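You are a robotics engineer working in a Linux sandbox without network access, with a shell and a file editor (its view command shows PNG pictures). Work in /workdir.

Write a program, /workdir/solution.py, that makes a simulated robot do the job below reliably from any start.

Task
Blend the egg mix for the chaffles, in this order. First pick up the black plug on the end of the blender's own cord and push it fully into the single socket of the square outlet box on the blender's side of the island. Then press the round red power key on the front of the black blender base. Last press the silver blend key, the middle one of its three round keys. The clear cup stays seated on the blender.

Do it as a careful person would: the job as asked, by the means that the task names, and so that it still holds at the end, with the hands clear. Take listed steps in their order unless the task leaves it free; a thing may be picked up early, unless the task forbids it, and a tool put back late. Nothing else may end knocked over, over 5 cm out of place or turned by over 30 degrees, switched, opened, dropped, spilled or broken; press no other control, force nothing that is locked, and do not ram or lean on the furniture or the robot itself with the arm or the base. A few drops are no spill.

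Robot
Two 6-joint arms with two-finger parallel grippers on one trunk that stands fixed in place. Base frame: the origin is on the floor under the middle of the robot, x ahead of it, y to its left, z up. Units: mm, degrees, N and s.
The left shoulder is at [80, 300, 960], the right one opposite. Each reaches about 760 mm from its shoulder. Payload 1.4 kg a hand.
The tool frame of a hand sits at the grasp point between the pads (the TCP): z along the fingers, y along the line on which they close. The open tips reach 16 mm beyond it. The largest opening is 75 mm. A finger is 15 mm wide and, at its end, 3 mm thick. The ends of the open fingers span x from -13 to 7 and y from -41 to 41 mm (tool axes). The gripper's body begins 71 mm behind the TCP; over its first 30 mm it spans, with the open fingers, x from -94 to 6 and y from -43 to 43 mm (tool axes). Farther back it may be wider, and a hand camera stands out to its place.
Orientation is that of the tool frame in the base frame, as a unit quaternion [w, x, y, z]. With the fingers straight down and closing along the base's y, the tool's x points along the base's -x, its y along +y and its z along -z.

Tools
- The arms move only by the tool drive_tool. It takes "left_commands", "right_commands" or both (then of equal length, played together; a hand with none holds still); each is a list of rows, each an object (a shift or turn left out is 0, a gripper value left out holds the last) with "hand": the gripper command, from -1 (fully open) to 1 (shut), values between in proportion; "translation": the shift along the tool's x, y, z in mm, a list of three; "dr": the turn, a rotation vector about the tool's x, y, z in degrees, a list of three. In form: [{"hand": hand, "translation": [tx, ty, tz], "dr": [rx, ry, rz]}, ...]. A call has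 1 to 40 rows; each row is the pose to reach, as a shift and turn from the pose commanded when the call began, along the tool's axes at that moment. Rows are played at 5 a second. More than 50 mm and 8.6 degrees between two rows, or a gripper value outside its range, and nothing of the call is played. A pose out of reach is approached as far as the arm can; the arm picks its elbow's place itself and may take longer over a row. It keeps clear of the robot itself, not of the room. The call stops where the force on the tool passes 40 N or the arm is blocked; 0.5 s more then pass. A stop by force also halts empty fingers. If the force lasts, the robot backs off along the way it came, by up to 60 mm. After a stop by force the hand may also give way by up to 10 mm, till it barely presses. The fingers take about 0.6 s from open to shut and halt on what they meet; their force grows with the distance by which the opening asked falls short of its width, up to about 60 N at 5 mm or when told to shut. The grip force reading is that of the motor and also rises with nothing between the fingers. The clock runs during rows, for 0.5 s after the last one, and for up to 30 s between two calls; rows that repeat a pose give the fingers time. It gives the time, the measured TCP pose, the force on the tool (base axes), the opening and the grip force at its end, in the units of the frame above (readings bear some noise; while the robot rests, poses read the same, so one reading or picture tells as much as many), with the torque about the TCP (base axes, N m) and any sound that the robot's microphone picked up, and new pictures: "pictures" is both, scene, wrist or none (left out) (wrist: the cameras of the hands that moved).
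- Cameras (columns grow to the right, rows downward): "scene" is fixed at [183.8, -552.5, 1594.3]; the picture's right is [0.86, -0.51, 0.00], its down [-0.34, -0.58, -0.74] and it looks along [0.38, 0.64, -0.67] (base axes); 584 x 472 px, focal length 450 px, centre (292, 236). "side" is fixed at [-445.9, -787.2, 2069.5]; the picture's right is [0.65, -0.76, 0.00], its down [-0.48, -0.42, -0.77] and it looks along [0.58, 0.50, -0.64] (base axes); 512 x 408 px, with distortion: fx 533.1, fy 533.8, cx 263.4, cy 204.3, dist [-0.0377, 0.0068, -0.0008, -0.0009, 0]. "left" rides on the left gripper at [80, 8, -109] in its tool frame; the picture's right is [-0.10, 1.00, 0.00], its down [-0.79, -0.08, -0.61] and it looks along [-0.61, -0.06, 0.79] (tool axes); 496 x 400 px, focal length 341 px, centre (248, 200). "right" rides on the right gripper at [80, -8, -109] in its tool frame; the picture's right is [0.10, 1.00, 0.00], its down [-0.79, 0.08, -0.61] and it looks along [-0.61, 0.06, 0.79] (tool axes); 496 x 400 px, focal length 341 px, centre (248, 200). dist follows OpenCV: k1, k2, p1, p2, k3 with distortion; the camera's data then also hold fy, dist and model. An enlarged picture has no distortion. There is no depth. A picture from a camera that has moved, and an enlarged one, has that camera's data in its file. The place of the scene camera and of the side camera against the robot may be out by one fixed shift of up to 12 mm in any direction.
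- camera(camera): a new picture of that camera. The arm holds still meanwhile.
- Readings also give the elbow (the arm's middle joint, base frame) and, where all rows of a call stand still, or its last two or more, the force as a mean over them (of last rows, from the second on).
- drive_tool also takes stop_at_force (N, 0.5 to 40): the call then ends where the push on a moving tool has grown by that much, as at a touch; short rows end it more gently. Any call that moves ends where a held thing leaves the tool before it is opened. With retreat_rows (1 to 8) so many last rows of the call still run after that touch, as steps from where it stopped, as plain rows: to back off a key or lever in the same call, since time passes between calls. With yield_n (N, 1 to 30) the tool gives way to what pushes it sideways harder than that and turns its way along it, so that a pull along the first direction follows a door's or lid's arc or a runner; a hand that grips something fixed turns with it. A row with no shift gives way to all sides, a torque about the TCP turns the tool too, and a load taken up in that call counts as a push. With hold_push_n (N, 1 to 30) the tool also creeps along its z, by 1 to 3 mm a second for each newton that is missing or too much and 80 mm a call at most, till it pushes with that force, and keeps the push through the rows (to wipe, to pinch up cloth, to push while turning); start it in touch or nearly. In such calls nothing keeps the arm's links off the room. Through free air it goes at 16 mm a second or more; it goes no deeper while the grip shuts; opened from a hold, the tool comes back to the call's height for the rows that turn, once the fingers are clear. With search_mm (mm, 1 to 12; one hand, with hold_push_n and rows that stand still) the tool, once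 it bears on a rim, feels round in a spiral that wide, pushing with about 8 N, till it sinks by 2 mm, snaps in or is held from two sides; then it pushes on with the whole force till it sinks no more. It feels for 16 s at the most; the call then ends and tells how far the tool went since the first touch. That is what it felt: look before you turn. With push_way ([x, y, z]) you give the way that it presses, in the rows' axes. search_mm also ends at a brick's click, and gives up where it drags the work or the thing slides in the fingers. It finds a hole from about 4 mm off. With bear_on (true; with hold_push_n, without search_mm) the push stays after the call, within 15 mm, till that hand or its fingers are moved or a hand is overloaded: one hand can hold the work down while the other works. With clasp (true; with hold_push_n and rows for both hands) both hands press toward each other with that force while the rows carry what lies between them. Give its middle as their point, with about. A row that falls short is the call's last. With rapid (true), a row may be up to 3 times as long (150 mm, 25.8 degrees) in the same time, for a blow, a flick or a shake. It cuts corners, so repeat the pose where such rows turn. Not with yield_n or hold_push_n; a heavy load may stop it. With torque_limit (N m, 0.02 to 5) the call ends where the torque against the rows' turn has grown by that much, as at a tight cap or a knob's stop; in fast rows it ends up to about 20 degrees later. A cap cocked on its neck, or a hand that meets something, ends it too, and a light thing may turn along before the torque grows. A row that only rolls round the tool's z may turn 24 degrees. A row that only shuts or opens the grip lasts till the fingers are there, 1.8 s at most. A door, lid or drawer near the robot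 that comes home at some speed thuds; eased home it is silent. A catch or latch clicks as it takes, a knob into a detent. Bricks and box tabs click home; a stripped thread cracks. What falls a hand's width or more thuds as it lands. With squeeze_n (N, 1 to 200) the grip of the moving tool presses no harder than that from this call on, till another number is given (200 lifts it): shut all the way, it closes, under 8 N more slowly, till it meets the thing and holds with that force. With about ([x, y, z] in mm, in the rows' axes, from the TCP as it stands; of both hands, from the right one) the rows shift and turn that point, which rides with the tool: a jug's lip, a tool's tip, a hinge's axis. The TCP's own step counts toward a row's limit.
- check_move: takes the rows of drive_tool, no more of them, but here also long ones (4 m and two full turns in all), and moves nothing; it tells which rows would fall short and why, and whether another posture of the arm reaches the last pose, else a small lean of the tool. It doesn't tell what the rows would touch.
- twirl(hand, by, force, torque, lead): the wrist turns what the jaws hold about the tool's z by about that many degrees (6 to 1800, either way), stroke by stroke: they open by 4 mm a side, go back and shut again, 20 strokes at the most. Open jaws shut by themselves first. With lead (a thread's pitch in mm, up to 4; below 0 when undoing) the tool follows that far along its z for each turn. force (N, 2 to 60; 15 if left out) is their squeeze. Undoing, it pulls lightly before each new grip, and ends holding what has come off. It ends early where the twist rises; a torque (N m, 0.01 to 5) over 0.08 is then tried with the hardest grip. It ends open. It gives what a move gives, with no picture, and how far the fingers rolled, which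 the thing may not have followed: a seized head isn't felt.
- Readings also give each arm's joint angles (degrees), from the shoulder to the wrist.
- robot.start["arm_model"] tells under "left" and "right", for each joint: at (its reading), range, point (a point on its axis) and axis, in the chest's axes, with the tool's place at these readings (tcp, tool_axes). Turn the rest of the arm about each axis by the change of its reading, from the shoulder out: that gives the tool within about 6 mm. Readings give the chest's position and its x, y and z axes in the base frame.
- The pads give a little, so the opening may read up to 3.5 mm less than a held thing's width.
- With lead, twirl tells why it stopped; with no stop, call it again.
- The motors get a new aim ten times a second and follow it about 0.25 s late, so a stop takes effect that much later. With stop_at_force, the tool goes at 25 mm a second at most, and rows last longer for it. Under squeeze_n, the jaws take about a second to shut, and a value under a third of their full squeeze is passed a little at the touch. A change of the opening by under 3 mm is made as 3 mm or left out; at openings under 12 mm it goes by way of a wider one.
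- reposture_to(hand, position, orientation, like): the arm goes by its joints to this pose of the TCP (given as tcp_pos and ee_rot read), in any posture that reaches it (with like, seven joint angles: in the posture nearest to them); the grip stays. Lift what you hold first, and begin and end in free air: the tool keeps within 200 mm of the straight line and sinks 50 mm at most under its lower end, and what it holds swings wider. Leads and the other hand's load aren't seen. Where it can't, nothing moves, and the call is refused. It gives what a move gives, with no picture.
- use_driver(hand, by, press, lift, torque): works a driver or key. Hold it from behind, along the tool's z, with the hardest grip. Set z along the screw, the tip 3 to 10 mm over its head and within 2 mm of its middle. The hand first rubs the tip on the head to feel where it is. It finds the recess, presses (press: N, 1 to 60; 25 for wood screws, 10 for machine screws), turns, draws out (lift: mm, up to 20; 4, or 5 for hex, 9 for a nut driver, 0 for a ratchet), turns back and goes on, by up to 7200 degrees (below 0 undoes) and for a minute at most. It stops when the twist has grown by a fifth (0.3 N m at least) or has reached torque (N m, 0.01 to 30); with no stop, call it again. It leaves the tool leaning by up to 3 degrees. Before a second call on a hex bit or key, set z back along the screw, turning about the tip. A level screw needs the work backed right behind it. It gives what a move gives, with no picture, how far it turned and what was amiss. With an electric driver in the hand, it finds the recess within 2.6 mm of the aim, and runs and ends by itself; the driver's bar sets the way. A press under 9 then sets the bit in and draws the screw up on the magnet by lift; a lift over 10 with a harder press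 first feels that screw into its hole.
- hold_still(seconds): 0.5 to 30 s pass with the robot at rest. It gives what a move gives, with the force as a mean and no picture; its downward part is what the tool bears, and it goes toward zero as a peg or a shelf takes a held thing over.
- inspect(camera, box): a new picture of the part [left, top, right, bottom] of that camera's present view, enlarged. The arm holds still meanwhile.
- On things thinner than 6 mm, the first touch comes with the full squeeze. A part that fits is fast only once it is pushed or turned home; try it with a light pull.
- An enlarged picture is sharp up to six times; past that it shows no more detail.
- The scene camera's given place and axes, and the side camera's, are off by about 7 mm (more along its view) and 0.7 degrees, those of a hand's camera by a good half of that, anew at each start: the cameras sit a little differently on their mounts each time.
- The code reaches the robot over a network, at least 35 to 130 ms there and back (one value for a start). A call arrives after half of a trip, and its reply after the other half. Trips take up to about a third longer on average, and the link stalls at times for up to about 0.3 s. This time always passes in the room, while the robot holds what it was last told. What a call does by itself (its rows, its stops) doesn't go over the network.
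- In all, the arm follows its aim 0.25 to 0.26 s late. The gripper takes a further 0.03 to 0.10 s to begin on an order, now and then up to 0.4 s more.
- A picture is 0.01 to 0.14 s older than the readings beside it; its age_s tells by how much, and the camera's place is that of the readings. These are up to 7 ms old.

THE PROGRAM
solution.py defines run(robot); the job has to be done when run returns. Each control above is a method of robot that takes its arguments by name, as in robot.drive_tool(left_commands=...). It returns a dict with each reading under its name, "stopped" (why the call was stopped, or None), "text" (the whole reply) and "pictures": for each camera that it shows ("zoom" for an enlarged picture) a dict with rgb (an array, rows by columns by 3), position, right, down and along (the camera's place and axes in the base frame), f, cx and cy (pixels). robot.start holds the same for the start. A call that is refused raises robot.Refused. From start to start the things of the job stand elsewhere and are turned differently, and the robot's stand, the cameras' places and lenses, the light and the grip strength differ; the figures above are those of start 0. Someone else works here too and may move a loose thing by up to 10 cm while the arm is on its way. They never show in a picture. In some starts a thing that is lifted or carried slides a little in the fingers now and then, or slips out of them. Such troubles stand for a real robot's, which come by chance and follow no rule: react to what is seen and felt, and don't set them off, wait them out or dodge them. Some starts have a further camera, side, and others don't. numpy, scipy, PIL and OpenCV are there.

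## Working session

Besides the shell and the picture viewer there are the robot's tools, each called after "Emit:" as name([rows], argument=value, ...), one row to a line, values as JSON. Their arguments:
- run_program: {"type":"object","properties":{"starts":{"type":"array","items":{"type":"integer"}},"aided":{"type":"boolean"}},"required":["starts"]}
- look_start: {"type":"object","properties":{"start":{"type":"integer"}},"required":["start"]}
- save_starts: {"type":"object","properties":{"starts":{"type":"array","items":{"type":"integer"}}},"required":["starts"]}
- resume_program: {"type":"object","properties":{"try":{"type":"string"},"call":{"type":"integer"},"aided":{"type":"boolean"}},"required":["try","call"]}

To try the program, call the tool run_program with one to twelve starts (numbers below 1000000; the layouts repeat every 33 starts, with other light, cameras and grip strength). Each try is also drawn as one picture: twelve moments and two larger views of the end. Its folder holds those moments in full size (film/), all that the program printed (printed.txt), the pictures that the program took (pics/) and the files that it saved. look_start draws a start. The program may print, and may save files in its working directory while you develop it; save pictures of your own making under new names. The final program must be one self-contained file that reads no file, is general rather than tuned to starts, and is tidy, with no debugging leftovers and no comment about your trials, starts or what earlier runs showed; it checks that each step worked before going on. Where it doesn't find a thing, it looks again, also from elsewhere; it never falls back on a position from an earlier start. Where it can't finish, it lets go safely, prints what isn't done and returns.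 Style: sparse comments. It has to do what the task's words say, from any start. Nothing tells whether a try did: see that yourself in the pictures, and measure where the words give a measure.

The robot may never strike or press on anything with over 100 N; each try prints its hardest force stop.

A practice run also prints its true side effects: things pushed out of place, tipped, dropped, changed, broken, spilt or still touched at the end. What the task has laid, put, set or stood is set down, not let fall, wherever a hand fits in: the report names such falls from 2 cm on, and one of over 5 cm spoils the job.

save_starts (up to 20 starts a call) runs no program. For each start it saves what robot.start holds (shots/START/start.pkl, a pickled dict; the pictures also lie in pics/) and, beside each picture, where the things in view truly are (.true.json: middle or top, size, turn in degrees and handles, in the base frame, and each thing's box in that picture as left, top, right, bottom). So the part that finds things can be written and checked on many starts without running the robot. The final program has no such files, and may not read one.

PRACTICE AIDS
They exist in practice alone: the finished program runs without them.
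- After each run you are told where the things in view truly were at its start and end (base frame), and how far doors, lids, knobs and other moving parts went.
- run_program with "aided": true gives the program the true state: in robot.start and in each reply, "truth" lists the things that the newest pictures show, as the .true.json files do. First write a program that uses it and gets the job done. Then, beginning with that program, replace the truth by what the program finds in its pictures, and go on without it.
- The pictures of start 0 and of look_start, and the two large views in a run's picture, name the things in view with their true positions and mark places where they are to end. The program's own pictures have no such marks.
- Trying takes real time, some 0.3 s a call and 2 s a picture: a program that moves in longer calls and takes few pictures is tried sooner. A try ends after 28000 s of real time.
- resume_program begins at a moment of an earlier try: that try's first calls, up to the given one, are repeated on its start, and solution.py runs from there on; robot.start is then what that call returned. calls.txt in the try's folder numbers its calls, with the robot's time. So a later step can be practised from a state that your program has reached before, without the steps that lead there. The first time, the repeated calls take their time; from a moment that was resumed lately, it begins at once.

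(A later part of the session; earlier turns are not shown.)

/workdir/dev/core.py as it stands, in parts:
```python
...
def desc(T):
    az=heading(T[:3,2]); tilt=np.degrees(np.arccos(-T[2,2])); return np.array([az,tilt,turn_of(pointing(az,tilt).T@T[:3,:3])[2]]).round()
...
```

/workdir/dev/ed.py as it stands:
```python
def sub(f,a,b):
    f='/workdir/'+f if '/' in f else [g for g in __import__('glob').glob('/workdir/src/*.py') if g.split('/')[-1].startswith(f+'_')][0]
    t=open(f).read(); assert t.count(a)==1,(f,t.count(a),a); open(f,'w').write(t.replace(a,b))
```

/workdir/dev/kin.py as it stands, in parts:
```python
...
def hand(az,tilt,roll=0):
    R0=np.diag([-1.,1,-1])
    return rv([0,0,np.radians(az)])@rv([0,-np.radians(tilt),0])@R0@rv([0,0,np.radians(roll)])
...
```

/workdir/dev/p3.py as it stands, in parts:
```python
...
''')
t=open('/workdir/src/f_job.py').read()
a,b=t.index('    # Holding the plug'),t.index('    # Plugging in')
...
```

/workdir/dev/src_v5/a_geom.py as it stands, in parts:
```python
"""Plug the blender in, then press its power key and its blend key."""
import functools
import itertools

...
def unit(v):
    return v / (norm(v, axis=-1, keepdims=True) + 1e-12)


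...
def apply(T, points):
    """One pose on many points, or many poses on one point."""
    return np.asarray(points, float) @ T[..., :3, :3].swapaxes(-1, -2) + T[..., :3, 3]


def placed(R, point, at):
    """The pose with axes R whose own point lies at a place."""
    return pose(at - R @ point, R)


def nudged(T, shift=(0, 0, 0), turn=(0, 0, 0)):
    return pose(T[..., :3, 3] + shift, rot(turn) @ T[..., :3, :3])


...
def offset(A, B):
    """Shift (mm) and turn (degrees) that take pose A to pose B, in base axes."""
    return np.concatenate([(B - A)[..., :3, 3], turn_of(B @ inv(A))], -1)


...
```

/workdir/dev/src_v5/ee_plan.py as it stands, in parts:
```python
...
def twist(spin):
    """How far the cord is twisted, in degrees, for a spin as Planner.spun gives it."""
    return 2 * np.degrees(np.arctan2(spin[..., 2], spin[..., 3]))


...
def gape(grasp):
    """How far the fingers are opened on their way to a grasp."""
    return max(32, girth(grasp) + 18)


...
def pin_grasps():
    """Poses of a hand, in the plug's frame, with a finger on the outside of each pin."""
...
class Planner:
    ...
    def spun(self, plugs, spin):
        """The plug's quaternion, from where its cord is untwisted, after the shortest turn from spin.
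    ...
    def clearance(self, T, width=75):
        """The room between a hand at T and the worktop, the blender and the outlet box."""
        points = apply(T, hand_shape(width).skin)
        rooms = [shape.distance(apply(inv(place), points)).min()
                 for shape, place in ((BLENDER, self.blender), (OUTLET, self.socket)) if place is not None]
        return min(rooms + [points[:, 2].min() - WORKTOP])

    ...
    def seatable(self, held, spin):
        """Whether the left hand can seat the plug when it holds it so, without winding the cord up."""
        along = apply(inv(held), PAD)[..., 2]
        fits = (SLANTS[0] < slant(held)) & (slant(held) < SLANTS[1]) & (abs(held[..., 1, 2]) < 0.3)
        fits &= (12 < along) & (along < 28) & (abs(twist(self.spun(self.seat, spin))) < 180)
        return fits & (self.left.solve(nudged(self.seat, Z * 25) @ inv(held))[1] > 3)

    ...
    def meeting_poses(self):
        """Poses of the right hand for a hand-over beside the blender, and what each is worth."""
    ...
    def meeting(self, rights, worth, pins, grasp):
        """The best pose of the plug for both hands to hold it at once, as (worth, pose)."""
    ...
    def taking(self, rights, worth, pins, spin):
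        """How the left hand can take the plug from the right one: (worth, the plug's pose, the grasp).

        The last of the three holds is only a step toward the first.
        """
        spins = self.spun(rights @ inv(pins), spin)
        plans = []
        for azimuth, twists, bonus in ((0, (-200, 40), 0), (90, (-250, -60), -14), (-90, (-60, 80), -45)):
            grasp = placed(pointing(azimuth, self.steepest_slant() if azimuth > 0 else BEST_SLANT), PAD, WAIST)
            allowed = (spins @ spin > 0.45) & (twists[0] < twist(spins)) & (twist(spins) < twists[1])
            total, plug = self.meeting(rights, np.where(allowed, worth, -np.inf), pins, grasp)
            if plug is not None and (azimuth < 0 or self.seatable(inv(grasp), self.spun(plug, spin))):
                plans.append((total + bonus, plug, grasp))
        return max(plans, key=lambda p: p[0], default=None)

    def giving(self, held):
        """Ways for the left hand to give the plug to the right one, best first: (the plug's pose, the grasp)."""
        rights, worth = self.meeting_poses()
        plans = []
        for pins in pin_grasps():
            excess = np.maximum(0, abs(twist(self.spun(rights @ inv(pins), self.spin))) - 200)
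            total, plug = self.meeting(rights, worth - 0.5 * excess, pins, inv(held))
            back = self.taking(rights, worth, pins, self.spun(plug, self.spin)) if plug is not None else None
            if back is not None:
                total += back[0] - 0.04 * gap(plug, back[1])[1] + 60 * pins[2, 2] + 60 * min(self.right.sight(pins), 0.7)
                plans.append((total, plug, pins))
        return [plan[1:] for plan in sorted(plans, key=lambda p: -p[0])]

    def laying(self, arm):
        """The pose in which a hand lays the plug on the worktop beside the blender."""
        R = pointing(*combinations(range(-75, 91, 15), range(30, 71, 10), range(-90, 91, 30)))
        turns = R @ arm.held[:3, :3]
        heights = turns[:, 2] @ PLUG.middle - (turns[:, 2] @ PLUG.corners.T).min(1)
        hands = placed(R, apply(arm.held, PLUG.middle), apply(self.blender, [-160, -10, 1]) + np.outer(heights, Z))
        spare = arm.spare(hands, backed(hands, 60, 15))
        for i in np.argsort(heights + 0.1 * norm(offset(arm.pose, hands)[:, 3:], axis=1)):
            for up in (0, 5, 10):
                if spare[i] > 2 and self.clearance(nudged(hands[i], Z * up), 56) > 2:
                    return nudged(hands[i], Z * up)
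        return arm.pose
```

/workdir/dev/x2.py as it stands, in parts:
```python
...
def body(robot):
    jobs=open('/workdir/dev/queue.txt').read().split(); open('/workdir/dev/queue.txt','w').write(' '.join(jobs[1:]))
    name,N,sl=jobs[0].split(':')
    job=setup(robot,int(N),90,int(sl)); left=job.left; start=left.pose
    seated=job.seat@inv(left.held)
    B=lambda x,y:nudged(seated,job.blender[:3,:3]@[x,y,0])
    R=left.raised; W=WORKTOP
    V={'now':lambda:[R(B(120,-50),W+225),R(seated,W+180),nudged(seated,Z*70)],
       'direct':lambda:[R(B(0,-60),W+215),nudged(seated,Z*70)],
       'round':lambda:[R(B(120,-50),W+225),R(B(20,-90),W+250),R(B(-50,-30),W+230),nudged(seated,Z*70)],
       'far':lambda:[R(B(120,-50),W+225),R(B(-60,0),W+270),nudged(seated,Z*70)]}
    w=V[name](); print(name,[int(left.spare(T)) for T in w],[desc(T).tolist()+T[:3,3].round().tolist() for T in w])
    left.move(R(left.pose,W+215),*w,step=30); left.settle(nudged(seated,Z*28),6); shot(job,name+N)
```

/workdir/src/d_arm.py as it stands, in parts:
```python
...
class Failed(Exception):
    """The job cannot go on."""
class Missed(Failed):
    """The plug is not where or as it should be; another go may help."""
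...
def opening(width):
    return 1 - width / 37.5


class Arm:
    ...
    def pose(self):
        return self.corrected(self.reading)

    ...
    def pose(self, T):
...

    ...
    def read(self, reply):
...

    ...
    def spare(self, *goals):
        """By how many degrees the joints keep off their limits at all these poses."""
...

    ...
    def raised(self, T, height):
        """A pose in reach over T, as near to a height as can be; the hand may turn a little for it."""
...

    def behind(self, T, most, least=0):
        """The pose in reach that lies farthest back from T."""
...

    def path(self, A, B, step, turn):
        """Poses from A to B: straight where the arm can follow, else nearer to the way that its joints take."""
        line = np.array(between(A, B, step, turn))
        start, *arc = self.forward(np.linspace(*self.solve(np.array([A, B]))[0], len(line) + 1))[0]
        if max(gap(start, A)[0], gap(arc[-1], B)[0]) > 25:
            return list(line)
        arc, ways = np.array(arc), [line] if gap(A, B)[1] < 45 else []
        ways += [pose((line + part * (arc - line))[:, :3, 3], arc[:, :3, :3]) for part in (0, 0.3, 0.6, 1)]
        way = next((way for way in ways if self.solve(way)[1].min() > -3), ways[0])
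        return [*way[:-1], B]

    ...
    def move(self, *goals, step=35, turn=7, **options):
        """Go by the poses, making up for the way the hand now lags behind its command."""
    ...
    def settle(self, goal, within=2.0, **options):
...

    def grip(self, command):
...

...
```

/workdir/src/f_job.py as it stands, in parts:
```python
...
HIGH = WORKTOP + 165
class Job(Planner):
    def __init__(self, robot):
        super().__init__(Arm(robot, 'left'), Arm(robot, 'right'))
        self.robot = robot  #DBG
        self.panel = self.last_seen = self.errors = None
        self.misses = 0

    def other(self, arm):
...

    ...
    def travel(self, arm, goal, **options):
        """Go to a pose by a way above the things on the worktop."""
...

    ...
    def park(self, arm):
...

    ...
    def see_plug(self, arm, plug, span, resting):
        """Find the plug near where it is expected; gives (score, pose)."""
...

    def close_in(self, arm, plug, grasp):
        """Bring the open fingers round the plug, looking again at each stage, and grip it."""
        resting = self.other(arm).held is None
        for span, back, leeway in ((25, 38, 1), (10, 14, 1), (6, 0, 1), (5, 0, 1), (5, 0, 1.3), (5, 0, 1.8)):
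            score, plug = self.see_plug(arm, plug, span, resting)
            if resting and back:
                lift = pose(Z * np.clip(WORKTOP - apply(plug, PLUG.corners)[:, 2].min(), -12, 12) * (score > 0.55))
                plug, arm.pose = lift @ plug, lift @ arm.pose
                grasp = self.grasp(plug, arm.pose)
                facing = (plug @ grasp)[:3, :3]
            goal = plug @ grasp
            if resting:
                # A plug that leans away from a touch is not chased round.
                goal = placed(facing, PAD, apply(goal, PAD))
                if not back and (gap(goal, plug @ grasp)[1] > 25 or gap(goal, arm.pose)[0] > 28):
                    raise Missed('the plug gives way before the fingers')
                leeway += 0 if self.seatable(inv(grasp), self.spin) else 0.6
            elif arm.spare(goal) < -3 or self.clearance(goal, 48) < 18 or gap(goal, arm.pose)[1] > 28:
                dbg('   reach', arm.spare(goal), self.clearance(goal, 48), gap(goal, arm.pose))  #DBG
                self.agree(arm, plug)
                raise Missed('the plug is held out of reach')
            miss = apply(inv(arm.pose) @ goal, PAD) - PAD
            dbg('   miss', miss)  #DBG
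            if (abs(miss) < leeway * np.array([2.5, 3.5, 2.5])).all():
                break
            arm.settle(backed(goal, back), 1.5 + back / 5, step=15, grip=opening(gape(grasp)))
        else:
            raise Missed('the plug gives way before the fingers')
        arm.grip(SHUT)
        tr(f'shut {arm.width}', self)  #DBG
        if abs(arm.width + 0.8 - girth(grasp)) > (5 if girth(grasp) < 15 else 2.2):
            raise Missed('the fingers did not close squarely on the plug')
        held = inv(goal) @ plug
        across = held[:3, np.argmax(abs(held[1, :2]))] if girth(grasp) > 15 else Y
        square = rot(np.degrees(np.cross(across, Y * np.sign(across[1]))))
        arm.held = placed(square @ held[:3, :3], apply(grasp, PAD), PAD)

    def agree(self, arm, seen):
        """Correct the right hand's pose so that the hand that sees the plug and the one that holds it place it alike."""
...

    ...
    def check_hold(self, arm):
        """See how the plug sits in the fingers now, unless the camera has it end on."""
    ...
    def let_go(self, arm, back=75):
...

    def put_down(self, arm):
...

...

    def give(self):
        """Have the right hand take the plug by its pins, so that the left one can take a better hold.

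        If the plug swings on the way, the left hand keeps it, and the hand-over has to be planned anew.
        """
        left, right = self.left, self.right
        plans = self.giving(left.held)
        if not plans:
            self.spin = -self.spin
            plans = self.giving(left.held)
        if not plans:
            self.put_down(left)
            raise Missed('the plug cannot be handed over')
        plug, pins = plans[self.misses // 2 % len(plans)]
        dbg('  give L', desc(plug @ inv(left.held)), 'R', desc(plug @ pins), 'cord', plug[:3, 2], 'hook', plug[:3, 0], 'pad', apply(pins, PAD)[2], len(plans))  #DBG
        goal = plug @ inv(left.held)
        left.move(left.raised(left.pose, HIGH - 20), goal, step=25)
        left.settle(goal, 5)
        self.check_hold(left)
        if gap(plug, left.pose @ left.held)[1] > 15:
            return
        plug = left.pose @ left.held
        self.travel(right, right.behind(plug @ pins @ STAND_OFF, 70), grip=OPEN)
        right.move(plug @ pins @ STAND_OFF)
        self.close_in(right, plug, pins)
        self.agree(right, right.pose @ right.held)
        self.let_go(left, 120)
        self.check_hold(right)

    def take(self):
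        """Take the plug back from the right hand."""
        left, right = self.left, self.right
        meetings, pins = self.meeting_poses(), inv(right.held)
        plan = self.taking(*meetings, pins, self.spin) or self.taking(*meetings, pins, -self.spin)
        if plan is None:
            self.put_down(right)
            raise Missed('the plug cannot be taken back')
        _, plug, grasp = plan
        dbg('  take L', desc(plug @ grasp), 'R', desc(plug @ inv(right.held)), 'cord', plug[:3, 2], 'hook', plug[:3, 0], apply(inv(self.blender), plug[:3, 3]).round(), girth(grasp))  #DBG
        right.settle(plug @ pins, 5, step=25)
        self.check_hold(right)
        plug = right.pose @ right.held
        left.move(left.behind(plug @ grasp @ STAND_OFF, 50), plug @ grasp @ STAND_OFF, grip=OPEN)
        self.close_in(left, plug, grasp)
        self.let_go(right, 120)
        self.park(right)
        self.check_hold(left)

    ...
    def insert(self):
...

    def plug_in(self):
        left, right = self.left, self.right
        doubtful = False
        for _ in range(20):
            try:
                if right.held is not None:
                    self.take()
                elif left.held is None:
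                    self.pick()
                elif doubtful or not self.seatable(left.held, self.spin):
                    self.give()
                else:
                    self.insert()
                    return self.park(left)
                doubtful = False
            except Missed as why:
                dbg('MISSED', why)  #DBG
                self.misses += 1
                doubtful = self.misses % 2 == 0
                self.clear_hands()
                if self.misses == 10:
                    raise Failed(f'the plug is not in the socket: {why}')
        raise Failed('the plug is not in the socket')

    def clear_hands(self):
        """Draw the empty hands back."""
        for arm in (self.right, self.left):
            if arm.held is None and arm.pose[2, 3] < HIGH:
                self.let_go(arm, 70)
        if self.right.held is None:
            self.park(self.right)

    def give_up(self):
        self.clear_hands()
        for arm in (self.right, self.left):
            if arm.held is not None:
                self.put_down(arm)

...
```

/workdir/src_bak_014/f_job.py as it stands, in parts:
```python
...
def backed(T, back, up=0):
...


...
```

View /workdir/view/a.png

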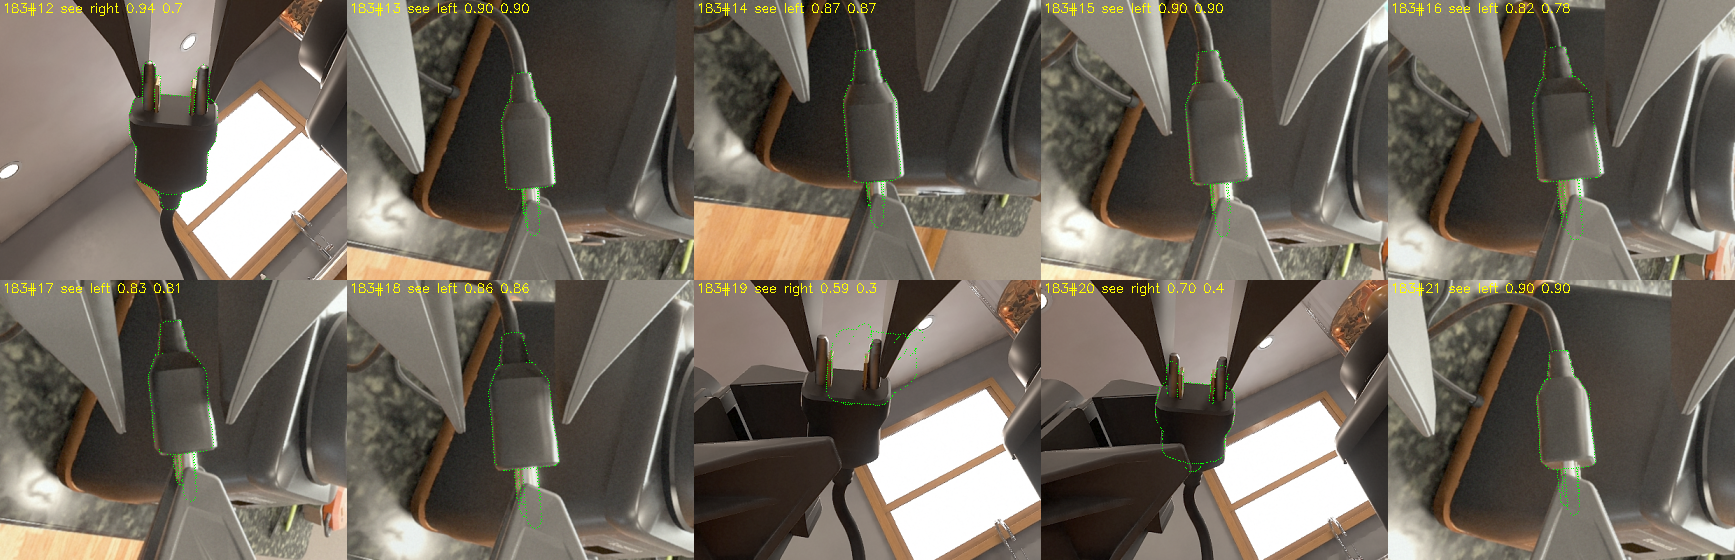

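```bash
cd /workdir; cat > /tmp/e2.py <<'E'
import sys; sys.path.insert(0,'/workdir/dev')
from ed import sub
t=open('/workdir/src/f_job.py').read()
a=t.index("    def close_in("); b=t.index("        arm.grip(SHUT)\n        tr(f'shut")
sub('f', t[a:b], '''    def close_in(self, arm, plug, grasp):
        """Bring the open fingers round the plug, looking again at each stage, and grip it."""
        resting = self.other(arm).held is None
        stages = (25, 38, 1, 1), (10, 14, 1, 1), (6, 0, 0.6, 1), (5, 0, 0.4, 1), (5, 0, 0.3, 1.3), (5, 0, 0.3, 1.8)
        for span, back, gain, leeway in stages:
            score, seen = self.see_plug(arm, plug, span, resting)
            # A camera tells the distance least well, so that is averaged over the looks.
            before, now = apply(np.array([plug, seen]) @ grasp, PAD)
            sight = unit(now - (arm.pose @ arm.mount)[:3, 3])
            plug = nudged(seen, sight * (sight @ (before - now)) * (1 - gain))
            if back and resting:
                lift = pose(Z * np.clip(WORKTOP - apply(plug, PLUG.corners)[:, 2].min(), -12, 12) * (score > 0.55))
                plug, arm.pose = lift @ plug, lift @ arm.pose
                grasp = self.grasp(plug, arm.pose)
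            if back:
                facing = arm.facing(plug @ grasp)
            goal = placed(facing, PAD, apply(plug @ grasp, PAD))
            if not back and (gap(goal, plug @ grasp)[1] > 28 or gap(goal, arm.pose)[0] > 28):
                raise Missed('the plug gives way before the fingers')
            if not resting and (arm.spare(goal) < -3 or self.clearance(goal, 48) < 18 or gap(goal, arm.pose)[1] > 28):
                dbg('   reach', arm.spare(goal), self.clearance(goal, 48), gap(goal, arm.pose))  #DBG
                self.agree(arm, plug)
                raise Missed('the plug is held out of reach')
            if resting and not self.seatable(inv(grasp), self.spin):
                leeway += 0.6
            miss = apply(inv(arm.pose) @ goal, PAD) - PAD
            dbg('   miss', miss, gap(goal, plug @ grasp)[1])  #DBG
            if (abs(miss) < leeway * np.array([2.5, 3.5, 2.5])).all():
                break
            arm.settle(backed(goal, back), 1.5 + back / 5, step=15, grip=opening(gape(grasp)))
        else:
            raise Missed('the plug gives way before the fingers')
''')
sub('d', '''    def path(self, A, B, step, turn):''', '''    def facing(self, T):
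        """The axes of T, turned a little toward the hand's present ones if that brings T into reach."""
        R = rot(np.outer((0, 4, 8, 12, 16), unit(offset(T, self.pose)[3:]))) @ T[:3, :3]
        return R[np.argmax(self.spare(placed(R, PAD, apply(T, PAD))) > 1)]

    def path(self, A, B, step, turn):''')

a=t.index("    def give(self)"); b=t.index("        self.travel(right, right.behind(plug @ pins")
sub('f', t[a:b], '''    def offer(self, choice):
        """Hold the plug out to the right hand; gives the grasp for that hand."""
        left = self.left
        # A plug that hangs by its cord swings as the hand turns, so each new plan keeps closer to the last.
        for inertia in (0, 0.6, 1.5, 3):
            plans = self.giving(self.spin, inertia) or self.giving(-self.spin, inertia)
            if not plans:
                break
            plug, pins, spin = plans[0 if inertia else choice % len(plans)]
            dbg('  give L', desc(plug @ inv(left.held)), 'R', desc(plug @ pins), 'cord', plug[:3, 2], 'hook', plug[:3, 0], 'pad', apply(pins, PAD)[2], len(plans))  #DBG
            goal, self.spin = plug @ inv(left.held), spin
            left.move(left.raised(left.pose, HIGH - 20), goal, step=25)
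            left.settle(goal, 5)
            self.check_hold(left)
            if gap(plug, left.pose @ left.held)[1] < 15:
                return pins
        self.put_down(left)
        raise Missed('the plug cannot be handed over')

    def give(self):
        """Have the right hand take the plug by its pins, so that the left one can take a better hold."""
        left, right = self.left, self.right
        pins = self.offer(self.misses[self.give])
        plug = left.pose @ left.held
''')
sub('f', '''        plan = self.taking(*meetings, pins, self.spin) or self.taking(*meetings, pins, -self.spin)
        if plan is None:
            self.put_down(right)
            raise Missed('the plug cannot be taken back')
        _, plug, grasp = plan
''', '''        plans = self.taking(*meetings, pins, self.spin) or self.taking(*meetings, pins, -self.spin)
        if not plans:
            self.put_down(right)
            raise Missed('the plug cannot be taken back')
        _, plug, grasp = plans[self.misses[self.take] // 2 % len(plans)]
''')
a=t.index("    def plug_in(self)"); b=t.index("    def give_up(")
sub('f', t[a:b], '''    def plug_in(self):
        left, right = self.left, self.right
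        doubtful = False
        for _ in range(24):
            if right.held is not None:
                step = self.take
            elif left.held is None:
                step = self.pick
            else:
                step = self.give if doubtful or not self.seatable(left.held, self.spin) else self.insert
            try:
                step()
                if step == self.insert:
                    return self.park(left)
                doubtful = False
            except Missed as why:
                dbg('MISSED', why)  #DBG
                self.misses[step] += 1
                # A hold that has failed twice at the socket is changed.
                doubtful = doubtful or self.misses[step] % 2 == 0
                self.clear_hands()
                if self.misses[step] == 7:
                    raise Failed(f'the plug is not in the socket: {why}')
        raise Failed('the plug is not in the socket')

    def clear_hands(self):
        """Draw the empty hands back."""
        for arm in (self.right, self.left):
            plug_near = self.last_seen is not None and norm(arm.pose[:3, 3] - self.last_seen) < 110
            if arm.held is None and (plug_near or arm.pose[2, 3] < HIGH - 20):
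                self.let_go(arm, 100)
        if self.right.held is None:
            self.park(self.right)

''')
sub('f', "        self.misses = 0\n", "        self.misses = collections.Counter()\n")
sub('f', "doubtful = doubtful or self.misses[step] % 2 == 0", "doubtful = doubtful or (step == self.insert and self.misses[step] % 2 == 0)")
sub('a', "import functools\n", "import collections\nimport functools\n")

sub('ee', '''        """How the left hand can take the plug from the right one: (worth, the plug's pose, the grasp).
''', '''        """Ways for the left hand to take the plug from the right one, best first: (worth, the plug's pose, the grasp).
''')
sub('ee', "        return max(plans, key=lambda p: p[0], default=None)\n", "        return sorted(plans, key=lambda p: -p[0])\n")
t=open('/workdir/src/ee_plan.py').read()
a=t.index("    def giving("); b=t.index("    def laying(")
sub('ee', t[a:b], '''    def giving(self, spin, inertia):
        """Ways for the left hand to give the plug to the right one, best first: (the plug's pose, the grasp, its spin).

        inertia is the cost of each degree by which the plug has to turn.
        """
        rights, worth = self.meeting_poses()
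        now, plans = self.left.pose @ self.left.held, []
        for pins in pin_grasps():
            plugs = rights @ inv(pins)
            cost = 0.5 * np.maximum(0, abs(twist(self.spun(plugs, spin))) - 200)
            cost += inertia * norm(offset(now, plugs)[:, 3:], axis=1)
            total, plug = self.meeting(rights, worth - cost, pins, inv(self.left.held))
            for gain, back, _ in [] if plug is None else self.taking(rights, worth, pins, self.spun(plug, spin))[:1]:
                total += gain - 0.04 * gap(plug, back)[1] + 60 * pins[2, 2] + 60 * min(self.right.sight(pins), 0.7)
                plans.append((total, plug, pins, self.spun(plug, spin)))
        return [plan[1:] for plan in sorted(plans, key=lambda p: -p[0])]

''')
E
python /tmp/e2.py; grep -n "def offer" -A48 src/f_job.py | head -70; grep -n "giving\|taking" dev/t22.py dev/t12.py
```

```text
229:    def offer(self, choice):
230-        """Hold the plug out to the right hand; gives the grasp for that hand."""
231-        left = self.left
232-        # A plug that hangs by its cord swings as the hand turns, so each new plan keeps closer to the last.
233-        for inertia in (0, 0.6, 1.5, 3):
234-            plans = self.giving(self.spin, inertia) or self.giving(-self.spin, inertia)
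235-            if not plans:
236-                break
237-            plug, pins, spin = plans[0 if inertia else choice % len(plans)]
238-            dbg('  give L', desc(plug @ inv(left.held)), 'R', desc(plug @ pins), 'cord', plug[:3, 2], 'hook', plug[:3, 0], 'pad', apply(pins, PAD)[2], len(plans))  #DBG
239-            goal, self.spin = plug @ inv(left.held), spin
240-            left.move(left.raised(left.pose, HIGH - 20), goal, step=25)
241-            left.settle(goal, 5)
242-            self.check_hold(left)
243-            if gap(plug, left.pose @ left.held)[1] < 15:
244-                return pins
245-        self.put_down(left)
246-        raise Missed('the plug cannot be handed over')
247-
248-    def give(self):
249-        """Have the right hand take the plug by its pins, so that the left one can take a better hold."""
250-        left, right = self.left, self.right
251-        pins = self.offer(self.misses[self.give])
252-        plug = left.pose @ left.held
253-        self.travel(right, right.behind(plug @ pins @ STAND_OFF, 70), grip=OPEN)
254-        right.move(plug @ pins @ STAND_OFF)
255-        self.close_in(right, plug, pins)
256-        self.agree(right, right.pose @ right.held)
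257-        self.let_go(left, 120)
258-        self.check_hold(right)
259-
260-    def take(self):
261-        """Take the plug back from the right hand."""
262-        left, right = self.left, self.right
263-        meetings, pins = self.meeting_poses(), inv(right.held)
264-        plans = self.taking(*meetings, pins, self.spin) or self.taking(*meetings, pins, -self.spin)
265-        if not plans:
266-            self.put_down(right)
267-            raise Missed('the plug cannot be taken back')
268-        _, plug, grasp = plans[self.misses[self.take] // 2 % len(plans)]
269-        dbg('  take L', desc(plug @ grasp), 'R', desc(plug @ inv(right.held)), 'cord', plug[:3, 2], 'hook', plug[:3, 0], apply(inv(self.blender), plug[:3, 3]).round(), girth(grasp))  #DBG
270-        right.settle(plug @ pins, 5, step=25)
271-        self.check_hold(right)
272-        plug = right.pose @ right.held
273-        left.move(left.behind(plug @ grasp @ STAND_OFF, 50), plug @ grasp @ STAND_OFF, grip=OPEN)
274-        self.close_in(left, plug, grasp)
275-        self.let_go(right, 120)
276-        self.park(right)
277-        self.check_hold(left)
dev/t22.py:9:        P=job.giving(held)
dev/t22.py:12:        _,pl,gr=job.taking(*job.meeting_poses(),pins,job.spin); job.spin=job.spun(pl,job.spin); held=inv(gr); show(job,'take ',pl,pins,gr)
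dev/t12.py:6:        P=job.giving(held)
dev/t12.py:10:        _,pl,gr=job.taking(*job.meeting_poses(),pins,job.spin); job.spin=job.spun(pl,job.spin); held=inv(gr)
```

```bash
cd /workdir; sed -i 's/apply(self.blender, \[-160, -10, 1\])/apply(self.blender, [-150, -10, 1])/' src/ee_plan.py; cd dev; python -c "import core"; cd ..; cp dev/devsol.py solution.py
```

```text
(no output)
```

Emit:
run_program(starts=[180,183,213,246,182,216,249,193,192,211,195,215], aided=true)

```text
start 180: the program ran to its end; ended at 288 s after 153 calls; force stops 0; side effects: none; picture: runs/044_start180/film.png
truly, at the start (base frame, mm): blender plug middle [600.0, 139.0, 929.0], turned 33.0 degrees; socket middle [624.0, 349.0, 948.0], turned 135.0 degrees; power key middle [655.0, -51.0, 1016.0], slid to -0.0 (shut 0.0, open 2.0); blend key middle [682.0, -75.0, 1016.0], slid to -0.0 (shut 0.0, open 2.0); blender cord middle [669.0, 151.0, 928.0]; measuring jug middle [747.0, 422.0, 986.0], turned 135.0 degrees; pulse key middle [710.0, -98.0, 1016.0], slid to -0.0 (shut 0.0, open 2.0)
truly, at the end (base frame, mm): blender plug middle [624.0, 349.0, 974.0], turned 135.0 degrees; socket middle [624.0, 349.0, 948.0], turned 135.0 degrees; power key middle [655.0, -51.0, 1016.0], slid to -0.0 (shut 0.0, open 2.0); blend key middle [682.0, -75.0, 1016.0], slid to -0.0 (shut 0.0, open 2.0); blender cord middle [597.0, 233.0, 950.0]; pulse key middle [710.0, -98.0, 1016.0], slid to -0.0 (shut 0.0, open 2.0); measuring jug middle [747.0, 422.0, 986.0], turned 135.0 degrees
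truly, parts that move: power key slides from 0 (shut) to 2 (open) mm: -0 at the start, -0 to -0 on the way, -0 at the end; blend key slides from 0 (shut) to 2 (open) mm: -0 at the start, -0 to -0 on the way, -0 at the end; pulse key slides from 0 (shut) to 2 (open) mm: -0 at the start, -0 to -0 on the way, -0 at the end

start 183: the program ran to its end; ended at 195 s after 111 calls; force stops 0; side effects: none; picture: runs/044_start183/film.png
truly, at the start (base frame, mm): blender plug middle [540.0, -25.0, 929.0], turned 129.0 degrees; socket middle [624.0, 278.0, 948.0], turned 135.0 degrees; power key middle [655.0, -122.0, 1016.0], slid to -0.0 (shut 0.0, open 2.0); blend key middle [682.0, -145.0, 1016.0], slid to -0.0 (shut 0.0, open 2.0); blender cord middle [583.0, 52.0, 879.0]; pulse key middle [710.0, -169.0, 1016.0], slid to -0.0 (shut 0.0, open 2.0); measuring jug middle [747.0, 351.0, 986.0], turned 135.0 degrees; blender base middle [740.0, -74.0, 1020.0], turned 139.0 degrees
truly, at the end (base frame, mm): blender plug middle [624.0, 278.0, 974.0], turned 135.0 degrees; socket middle [624.0, 278.0, 948.0], turned 135.0 degrees; power key middle [655.0, -122.0, 1016.0], slid to -0.0 (shut 0.0, open 2.0); blend key middle [682.0, -145.0, 1016.0], slid to -0.0 (shut 0.0, open 2.0); pulse key middle [710.0, -169.0, 1016.0], slid to -0.0 (shut 0.0, open 2.0); blender cord middle [706.0, 153.0, 948.0]; measuring jug middle [747.0, 351.0, 986.0], turned 135.0 degrees; blender base middle [740.0, -74.0, 1020.0], turned 139.0 degrees; blender lid middle [756.0, -60.0, 1107.0], turned 139.0 degrees
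truly, parts that move: power key slides from 0 (shut) to 2 (open) mm: -0 at the start, -0 to -0 on the way, -0 at the end; blend key slides from 0 (shut) to 2 (open) mm: -0 at the start, -0 to -0 on the way, -0 at the end; pulse key slides from 0 (shut) to 2 (open) mm: -0 at the start, -0 to -0 on the way, -0 at the end

start 213: the program ran to its end; ended at 218 s after 117 calls; force stops 0; side effects: none; picture: runs/044_start213/film.png
truly, at the start (base frame, mm): blender plug middle [600.0, 139.0, 929.0], turned 33.0 degrees; socket middle [624.0, 349.0, 948.0], turned 135.0 degrees; power key middle [655.0, -51.0, 1016.0], slid to -0.0 (shut 0.0, open 2.0); blend key middle [682.0, -75.0, 1016.0], slid to -0.0 (shut 0.0, open 2.0); blender cord middle [669.0, 151.0, 928.0]; measuring jug middle [747.0, 422.0, 986.0], turned 135.0 degrees; pulse key middle [710.0, -98.0, 1016.0], slid to -0.0 (shut 0.0, open 2.0)
truly, at the end (base frame, mm): blender plug middle [624.0, 349.0, 974.0], turned 135.0 degrees; socket middle [624.0, 349.0, 948.0], turned 135.0 degrees; power key middle [655.0, -51.0, 1016.0], slid to -0.0 (shut 0.0, open 2.0); blend key middle [682.0, -75.0, 1016.0], slid to -0.0 (shut 0.0, open 2.0); blender cord middle [632.0, 231.0, 952.0]; pulse key middle [710.0, -98.0, 1016.0], slid to -0.0 (shut 0.0, open 2.0); measuring jug middle [747.0, 422.0, 986.0], turned 135.0 degrees
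truly, parts that move: power key slides from 0 (shut) to 2 (open) mm: -0 at the start, -0 to -0 on the way, -0 at the end; blend key slides from 0 (shut) to 2 (open) mm: -0 at the start, -0 to -0 on the way, -0 at the end; pulse key slides from 0 (shut) to 2 (open) mm: -0 at the start, -0 to -0 on the way, -0 at the end

start 246: the program ran to its end; ended at 298 s after 167 calls; force stops 0; side effects: none; picture: runs/044_start246/film.png
truly, at the start (base frame, mm): blender plug middle [600.0, 139.0, 929.0], turned 33.0 degrees; socket middle [624.0, 349.0, 948.0], turned 135.0 degrees; power key middle [655.0, -51.0, 1016.0], slid to -0.0 (shut 0.0, open 2.0); blend key middle [682.0, -75.0, 1016.0], slid to -0.0 (shut 0.0, open 2.0); blender cord middle [669.0, 151.0, 928.0]; measuring jug middle [747.0, 422.0, 986.0], turned 135.0 degrees; pulse key middle [710.0, -98.0, 1016.0], slid to -0.0 (shut 0.0, open 2.0)
truly, at the end (base frame, mm): blender plug middle [624.0, 349.0, 974.0], turned 135.0 degrees; socket middle [624.0, 349.0, 948.0], turned 135.0 degrees; power key middle [655.0, -51.0, 1016.0], slid to -0.0 (shut 0.0, open 2.0); blend key middle [682.0, -75.0, 1016.0], slid to -0.0 (shut 0.0, open 2.0); blender cord middle [599.0, 235.0, 947.0]; pulse key middle [710.0, -98.0, 1016.0], slid to -0.0 (shut 0.0, open 2.0); measuring jug middle [747.0, 422.0, 986.0], turned 135.0 degrees
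truly, parts that move: power key slides from 0 (shut) to 2 (open) mm: -0 at the start, -0 to -0 on the way, -0 at the end; blend key slides from 0 (shut) to 2 (open) mm: -0 at the start, -0 to -0 on the way, -0 at the end; pulse key slides from 0 (shut) to 2 (open) mm: -0 at the start, -0 to -0 on the way, -0 at the end

start 182: the program ran to its end; ended at 247 s after 145 calls; force stops 0; side effects: none; picture: runs/044_start182/film.png
truly, at the start (base frame, mm): blender plug middle [640.0, 163.0, 928.0], turned 53.0 degrees; socket middle [624.0, 349.0, 948.0], turned 135.0 degrees; power key middle [655.0, -51.0, 1016.0], slid to -0.0 (shut 0.0, open 2.0); blend key middle [682.0, -75.0, 1016.0], slid to -0.0 (shut 0.0, open 2.0); blender cord middle [688.0, 162.0, 931.0]; measuring jug middle [747.0, 422.0, 986.0], turned 135.0 degrees; pulse key middle [710.0, -98.0, 1016.0], slid to -0.0 (shut 0.0, open 2.0)
truly, at the end (base frame, mm): blender plug middle [624.0, 349.0, 974.0], turned 135.0 degrees; socket middle [624.0, 349.0, 948.0], turned 135.0 degrees; power key middle [655.0, -51.0, 1016.0], slid to -0.0 (shut 0.0, open 2.0); blend key middle [682.0, -75.0, 1016.0], slid to -0.0 (shut 0.0, open 2.0); blender cord middle [603.0, 243.0, 939.0]; pulse key middle [710.0, -98.0, 1016.0], slid to -0.0 (shut 0.0, open 2.0); measuring jug middle [747.0, 422.0, 986.0], turned 135.0 degrees
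truly, parts that move: power key slides from 0 (shut) to 2 (open) mm: -0 at the start, -0 to -0 on the way, -0 at the end; blend key slides from 0 (shut) to 2 (open) mm: -0 at the start, -0 to -0 on the way, -0 at the end; pulse key slides from 0 (shut) to 2 (open) mm: -0 at the start, -0 to -0 on the way, -0 at the end

start 216: the program ran to its end; ended at 195 s after 107 calls; force stops 0; side effects: none; picture: runs/044_start216/film.png
truly, at the start (base frame, mm): blender plug middle [540.0, -25.0, 929.0], turned 129.0 degrees; socket middle [624.0, 278.0, 948.0], turned 135.0 degrees; power key middle [655.0, -122.0, 1016.0], slid to -0.0 (shut 0.0, open 2.0); blend key middle [682.0, -145.0, 1016.0], slid to -0.0 (shut 0.0, open 2.0); blender cord middle [583.0, 52.0, 879.0]; pulse key middle [710.0, -169.0, 1016.0], slid to -0.0 (shut 0.0, open 2.0); measuring jug middle [747.0, 351.0, 986.0], turned 135.0 degrees; blender base middle [740.0, -74.0, 1020.0], turned 139.0 degrees
truly, at the end (base frame, mm): blender plug middle [624.0, 278.0, 974.0], turned 135.0 degrees; socket middle [624.0, 278.0, 948.0], turned 135.0 degrees; power key middle [655.0, -122.0, 1016.0], slid to -0.0 (shut 0.0, open 2.0); blend key middle [682.0, -145.0, 1016.0], slid to -0.0 (shut 0.0, open 2.0); pulse key middle [710.0, -169.0, 1016.0], slid to -0.0 (shut 0.0, open 2.0); blender cord middle [705.0, 154.0, 948.0]; measuring jug middle [747.0, 351.0, 986.0], turned 135.0 degrees; blender lid middle [756.0, -60.0, 1107.0], turned 139.0 degrees; blender base middle [740.0, -74.0, 1020.0], turned 139.0 degrees
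truly, parts that move: power key slides from 0 (shut) to 2 (open) mm: -0 at the start, -0 to -0 on the way, -0 at the end; blend key slides from 0 (shut) to 2 (open) mm: -0 at the start, -0 to -0 on the way, -0 at the end; pulse key slides from 0 (shut) to 2 (open) mm: -0 at the start, -0 to -0 on the way, -0 at the end

start 249: the program ran to its end; ended at 207 s after 123 calls; force stops 0; side effects: none; picture: runs/044_start249/film.png
truly, at the start (base frame, mm): blender plug middle [540.0, -25.0, 929.0], turned 129.0 degrees; socket middle [624.0, 278.0, 948.0], turned 135.0 degrees; power key middle [655.0, -122.0, 1016.0], slid to -0.0 (shut 0.0, open 2.0); blend key middle [682.0, -145.0, 1016.0], slid to -0.0 (shut 0.0, open 2.0); blender cord middle [583.0, 52.0, 879.0]; pulse key middle [710.0, -169.0, 1016.0], slid to -0.0 (shut 0.0, open 2.0); measuring jug middle [747.0, 351.0, 986.0], turned 135.0 degrees; blender base middle [740.0, -74.0, 1020.0], turned 139.0 degrees
truly, at the end (base frame, mm): blender plug middle [624.0, 278.0, 974.0], turned 135.0 degrees; socket middle [624.0, 278.0, 948.0], turned 135.0 degrees; power key middle [655.0, -122.0, 1016.0], slid to -0.0 (shut 0.0, open 2.0); blend key middle [682.0, -145.0, 1016.0], slid to -0.0 (shut 0.0, open 2.0); pulse key middle [710.0, -169.0, 1016.0], slid to -0.0 (shut 0.0, open 2.0); blender cord middle [704.0, 155.0, 948.0]; measuring jug middle [747.0, 351.0, 986.0], turned 135.0 degrees; blender lid middle [756.0, -60.0, 1107.0], turned 139.0 degrees; blender base middle [740.0, -74.0, 1020.0], turned 139.0 degrees
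truly, parts that move: power key slides from 0 (shut) to 2 (open) mm: -0 at the start, -0 to -0 on the way, -0 at the end; blend key slides from 0 (shut) to 2 (open) mm: -0 at the start, -0 to -0 on the way, -0 at the end; pulse key slides from 0 (shut) to 2 (open) mm: -0 at the start, -0 to -0 on the way, -0 at the end

start 193: the program ran to its end; ended at 232 s after 134 calls; force stops 0; side effects: none; picture: runs/044_start193/film.png
truly, at the start (base frame, mm): blender plug middle [569.0, 7.0, 930.0], turned -109.0 degrees; socket middle [660.0, 313.0, 948.0], turned 135.0 degrees; power key middle [691.0, -86.0, 1016.0], slid to -0.0 (shut 0.0, open 2.0); blend key middle [718.0, -110.0, 1016.0], slid to -0.0 (shut 0.0, open 2.0); blender cord middle [631.0, 98.0, 890.0]; pulse key middle [745.0, -134.0, 1016.0], slid to -0.0 (shut 0.0, open 2.0); measuring jug middle [783.0, 387.0, 986.0], turned 135.0 degrees
truly, at the end (base frame, mm): blender plug middle [660.0, 313.0, 974.0], turned 135.0 degrees; socket middle [660.0, 313.0, 948.0], turned 135.0 degrees; power key middle [691.0, -86.0, 1016.0], slid to -0.0 (shut 0.0, open 2.0); blend key middle [718.0, -110.0, 1016.0], slid to -0.0 (shut 0.0, open 2.0); pulse key middle [745.0, -134.0, 1016.0], slid to -0.0 (shut 0.0, open 2.0); blender cord middle [740.0, 190.0, 947.0]; measuring jug middle [783.0, 387.0, 986.0], turned 135.0 degrees
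truly, parts that move: power key slides from 0 (shut) to 2 (open) mm: -0 at the start, -0 to -0 on the way, -0 at the end; blend key slides from 0 (shut) to 2 (open) mm: -0 at the start, -0 to -0 on the way, -0 at the end; pulse key slides from 0 (shut) to 2 (open) mm: -0 at the start, -0 to -0 on the way, -0 at the end

start 192: the program ran to its end; ended at 121 s after 71 calls; force stops 0; side effects: none; picture: runs/044_start192/film.png
truly, at the start (base frame, mm): blender plug middle [481.0, 32.0, 947.0], turned 96.0 degrees; socket middle [554.0, 349.0, 948.0], turned 135.0 degrees; power key middle [585.0, -51.0, 1016.0], slid to -0.0 (shut 0.0, open 2.0); blend key middle [612.0, -75.0, 1016.0], slid to -0.0 (shut 0.0, open 2.0); blender cord middle [552.0, 109.0, 938.0]; pulse key middle [639.0, -98.0, 1016.0], slid to -0.0 (shut 0.0, open 2.0); measuring jug middle [677.0, 422.0, 986.0], turned 135.0 degrees; blender base middle [669.0, -3.0, 1020.0], turned 139.0 degrees
truly, at the end (base frame, mm): blender plug middle [554.0, 349.0, 974.0], turned 135.0 degrees; socket middle [554.0, 349.0, 948.0], turned 135.0 degrees; power key middle [585.0, -51.0, 1016.0], slid to -0.0 (shut 0.0, open 2.0); blend key middle [612.0, -75.0, 1016.0], slid to -0.0 (shut 0.0, open 2.0); blender cord middle [569.0, 226.0, 953.0]; pulse key middle [639.0, -98.0, 1016.0], slid to -0.0 (shut 0.0, open 2.0); measuring jug middle [677.0, 422.0, 986.0], turned 135.0 degrees; blender lid middle [686.0, 10.0, 1107.0], turned 139.0 degrees; blender cup middle [686.0, 10.0, 1195.0], turned 139.0 degrees; blender base middle [669.0, -3.0, 1020.0], turned 139.0 degrees
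truly, parts that move: power key slides from 0 (shut) to 2 (open) mm: -0 at the start, -0 to -0 on the way, -0 at the end; blend key slides from 0 (shut) to 2 (open) mm: -0 at the start, -0 to -0 on the way, -0 at the end; pulse key slides from 0 (shut) to 2 (open) mm: -0 at the start, -0 to -0 on the way, -0 at the end

start 211: the program ran to its end; ended at 478 s after 341 calls; force stops 0; side effects: none; picture: runs/044_start211/film.png
truly, at the start (base frame, mm): blender plug middle [669.0, 80.0, 947.0], turned -31.0 degrees; socket middle [660.0, 313.0, 948.0], turned 135.0 degrees; power key middle [691.0, -86.0, 1016.0], slid to -0.0 (shut 0.0, open 2.0); blend key middle [718.0, -110.0, 1016.0], slid to -0.0 (shut 0.0, open 2.0); blender cord middle [685.0, 137.0, 936.0]; pulse key middle [745.0, -134.0, 1016.0], slid to -0.0 (shut 0.0, open 2.0); measuring jug middle [783.0, 387.0, 986.0], turned 135.0 degrees
truly, at the end (base frame, mm): blender plug middle [659.0, 313.0, 974.0], turned 135.0 degrees; socket middle [660.0, 313.0, 948.0], turned 135.0 degrees; power key middle [691.0, -86.0, 1016.0], slid to -0.0 (shut 0.0, open 2.0); blend key middle [718.0, -110.0, 1016.0], slid to -0.0 (shut 0.0, open 2.0); pulse key middle [745.0, -134.0, 1016.0], slid to -0.0 (shut 0.0, open 2.0); blender cord middle [735.0, 201.0, 944.0]; measuring jug middle [783.0, 387.0, 986.0], turned 135.0 degrees
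truly, parts that move: power key slides from 0 (shut) to 2 (open) mm: -0 at the start, -0 to -0 on the way, -0 at the end; blend key slides from 0 (shut) to 2 (open) mm: -0 at the start, -0 to -0 on the way, -0 at the end; pulse key slides from 0 (shut) to 2 (open) mm: -0 at the start, -0 to -0 on the way, -0 at the end

start 195: the program ran to its end; ended at 211 s after 124 calls; force stops 0; side effects: none; picture: runs/044_start195/film.png
truly, at the start (base frame, mm): blender plug middle [640.0, 146.0, 947.0], turned 62.0 degrees; socket middle [589.0, 313.0, 948.0], turned 135.0 degrees; power key middle [620.0, -86.0, 1016.0], slid to -0.0 (shut 0.0, open 2.0); blend key middle [647.0, -110.0, 1016.0], slid to -0.0 (shut 0.0, open 2.0); blender cord middle [684.0, 120.0, 936.0]; measuring jug middle [712.0, 387.0, 986.0], turned 135.0 degrees; pulse key middle [674.0, -134.0, 1016.0], slid to -0.0 (shut 0.0, open 2.0); blender base middle [704.0, -38.0, 1020.0], turned 139.0 degrees
truly, at the end (base frame, mm): blender plug middle [589.0, 313.0, 974.0], turned -45.0 degrees; socket middle [589.0, 313.0, 948.0], turned 135.0 degrees; power key middle [620.0, -86.0, 1016.0], slid to -0.0 (shut 0.0, open 2.0); blend key middle [647.0, -110.0, 1016.0], slid to -0.0 (shut 0.0, open 2.0); blender cord middle [640.0, 204.0, 955.0]; pulse key middle [674.0, -134.0, 1016.0], slid to -0.0 (shut 0.0, open 2.0); measuring jug middle [712.0, 387.0, 986.0], turned 135.0 degrees; blender lid middle [721.0, -25.0, 1107.0], turned 139.0 degrees; blender base middle [704.0, -38.0, 1020.0], turned 139.0 degrees
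truly, parts that move: power key slides from 0 (shut) to 2 (open) mm: -0 at the start, -0 to -0 on the way, -0 at the end; blend key slides from 0 (shut) to 2 (open) mm: -0 at the start, -0 to -0 on the way, -0 at the end; pulse key slides from 0 (shut) to 2 (open) mm: -0 at the start, -0 to -0 on the way, -0 at the end

start 215: the program ran to its end; ended at 247 s after 139 calls; force stops 1, the hardest at 40 N; side effects: none; picture: runs/044_start215/film.png
truly, at the start (base frame, mm): blender plug middle [640.0, 163.0, 928.0], turned 53.0 degrees; socket middle [624.0, 349.0, 948.0], turned 135.0 degrees; power key middle [655.0, -51.0, 1016.0], slid to -0.0 (shut 0.0, open 2.0); blend key middle [682.0, -75.0, 1016.0], slid to -0.0 (shut 0.0, open 2.0); blender cord middle [688.0, 162.0, 931.0]; measuring jug middle [747.0, 422.0, 986.0], turned 135.0 degrees; pulse key middle [710.0, -98.0, 1016.0], slid to -0.0 (shut 0.0, open 2.0)
truly, at the end (base frame, mm): blender plug middle [624.0, 349.0, 974.0], turned 135.0 degrees; socket middle [624.0, 349.0, 948.0], turned 135.0 degrees; power key middle [655.0, -51.0, 1016.0], slid to -0.0 (shut 0.0, open 2.0); blend key middle [682.0, -75.0, 1016.0], slid to -0.0 (shut 0.0, open 2.0); blender cord middle [606.0, 245.0, 938.0]; pulse key middle [710.0, -98.0, 1016.0], slid to -0.0 (shut 0.0, open 2.0); measuring jug middle [747.0, 422.0, 986.0], turned 135.0 degrees
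truly, parts that move: power key slides from 0 (shut) to 2 (open) mm: -0 at the start, -0 to -0 on the way, -0 at the end; blend key slides from 0 (shut) to 2 (open) mm: -0 at the start, -0 to -0 on the way, -0 at the end; pulse key slides from 0 (shut) to 2 (open) mm: -0 at the start, -0 to -0 on the way, -0 at the end
```

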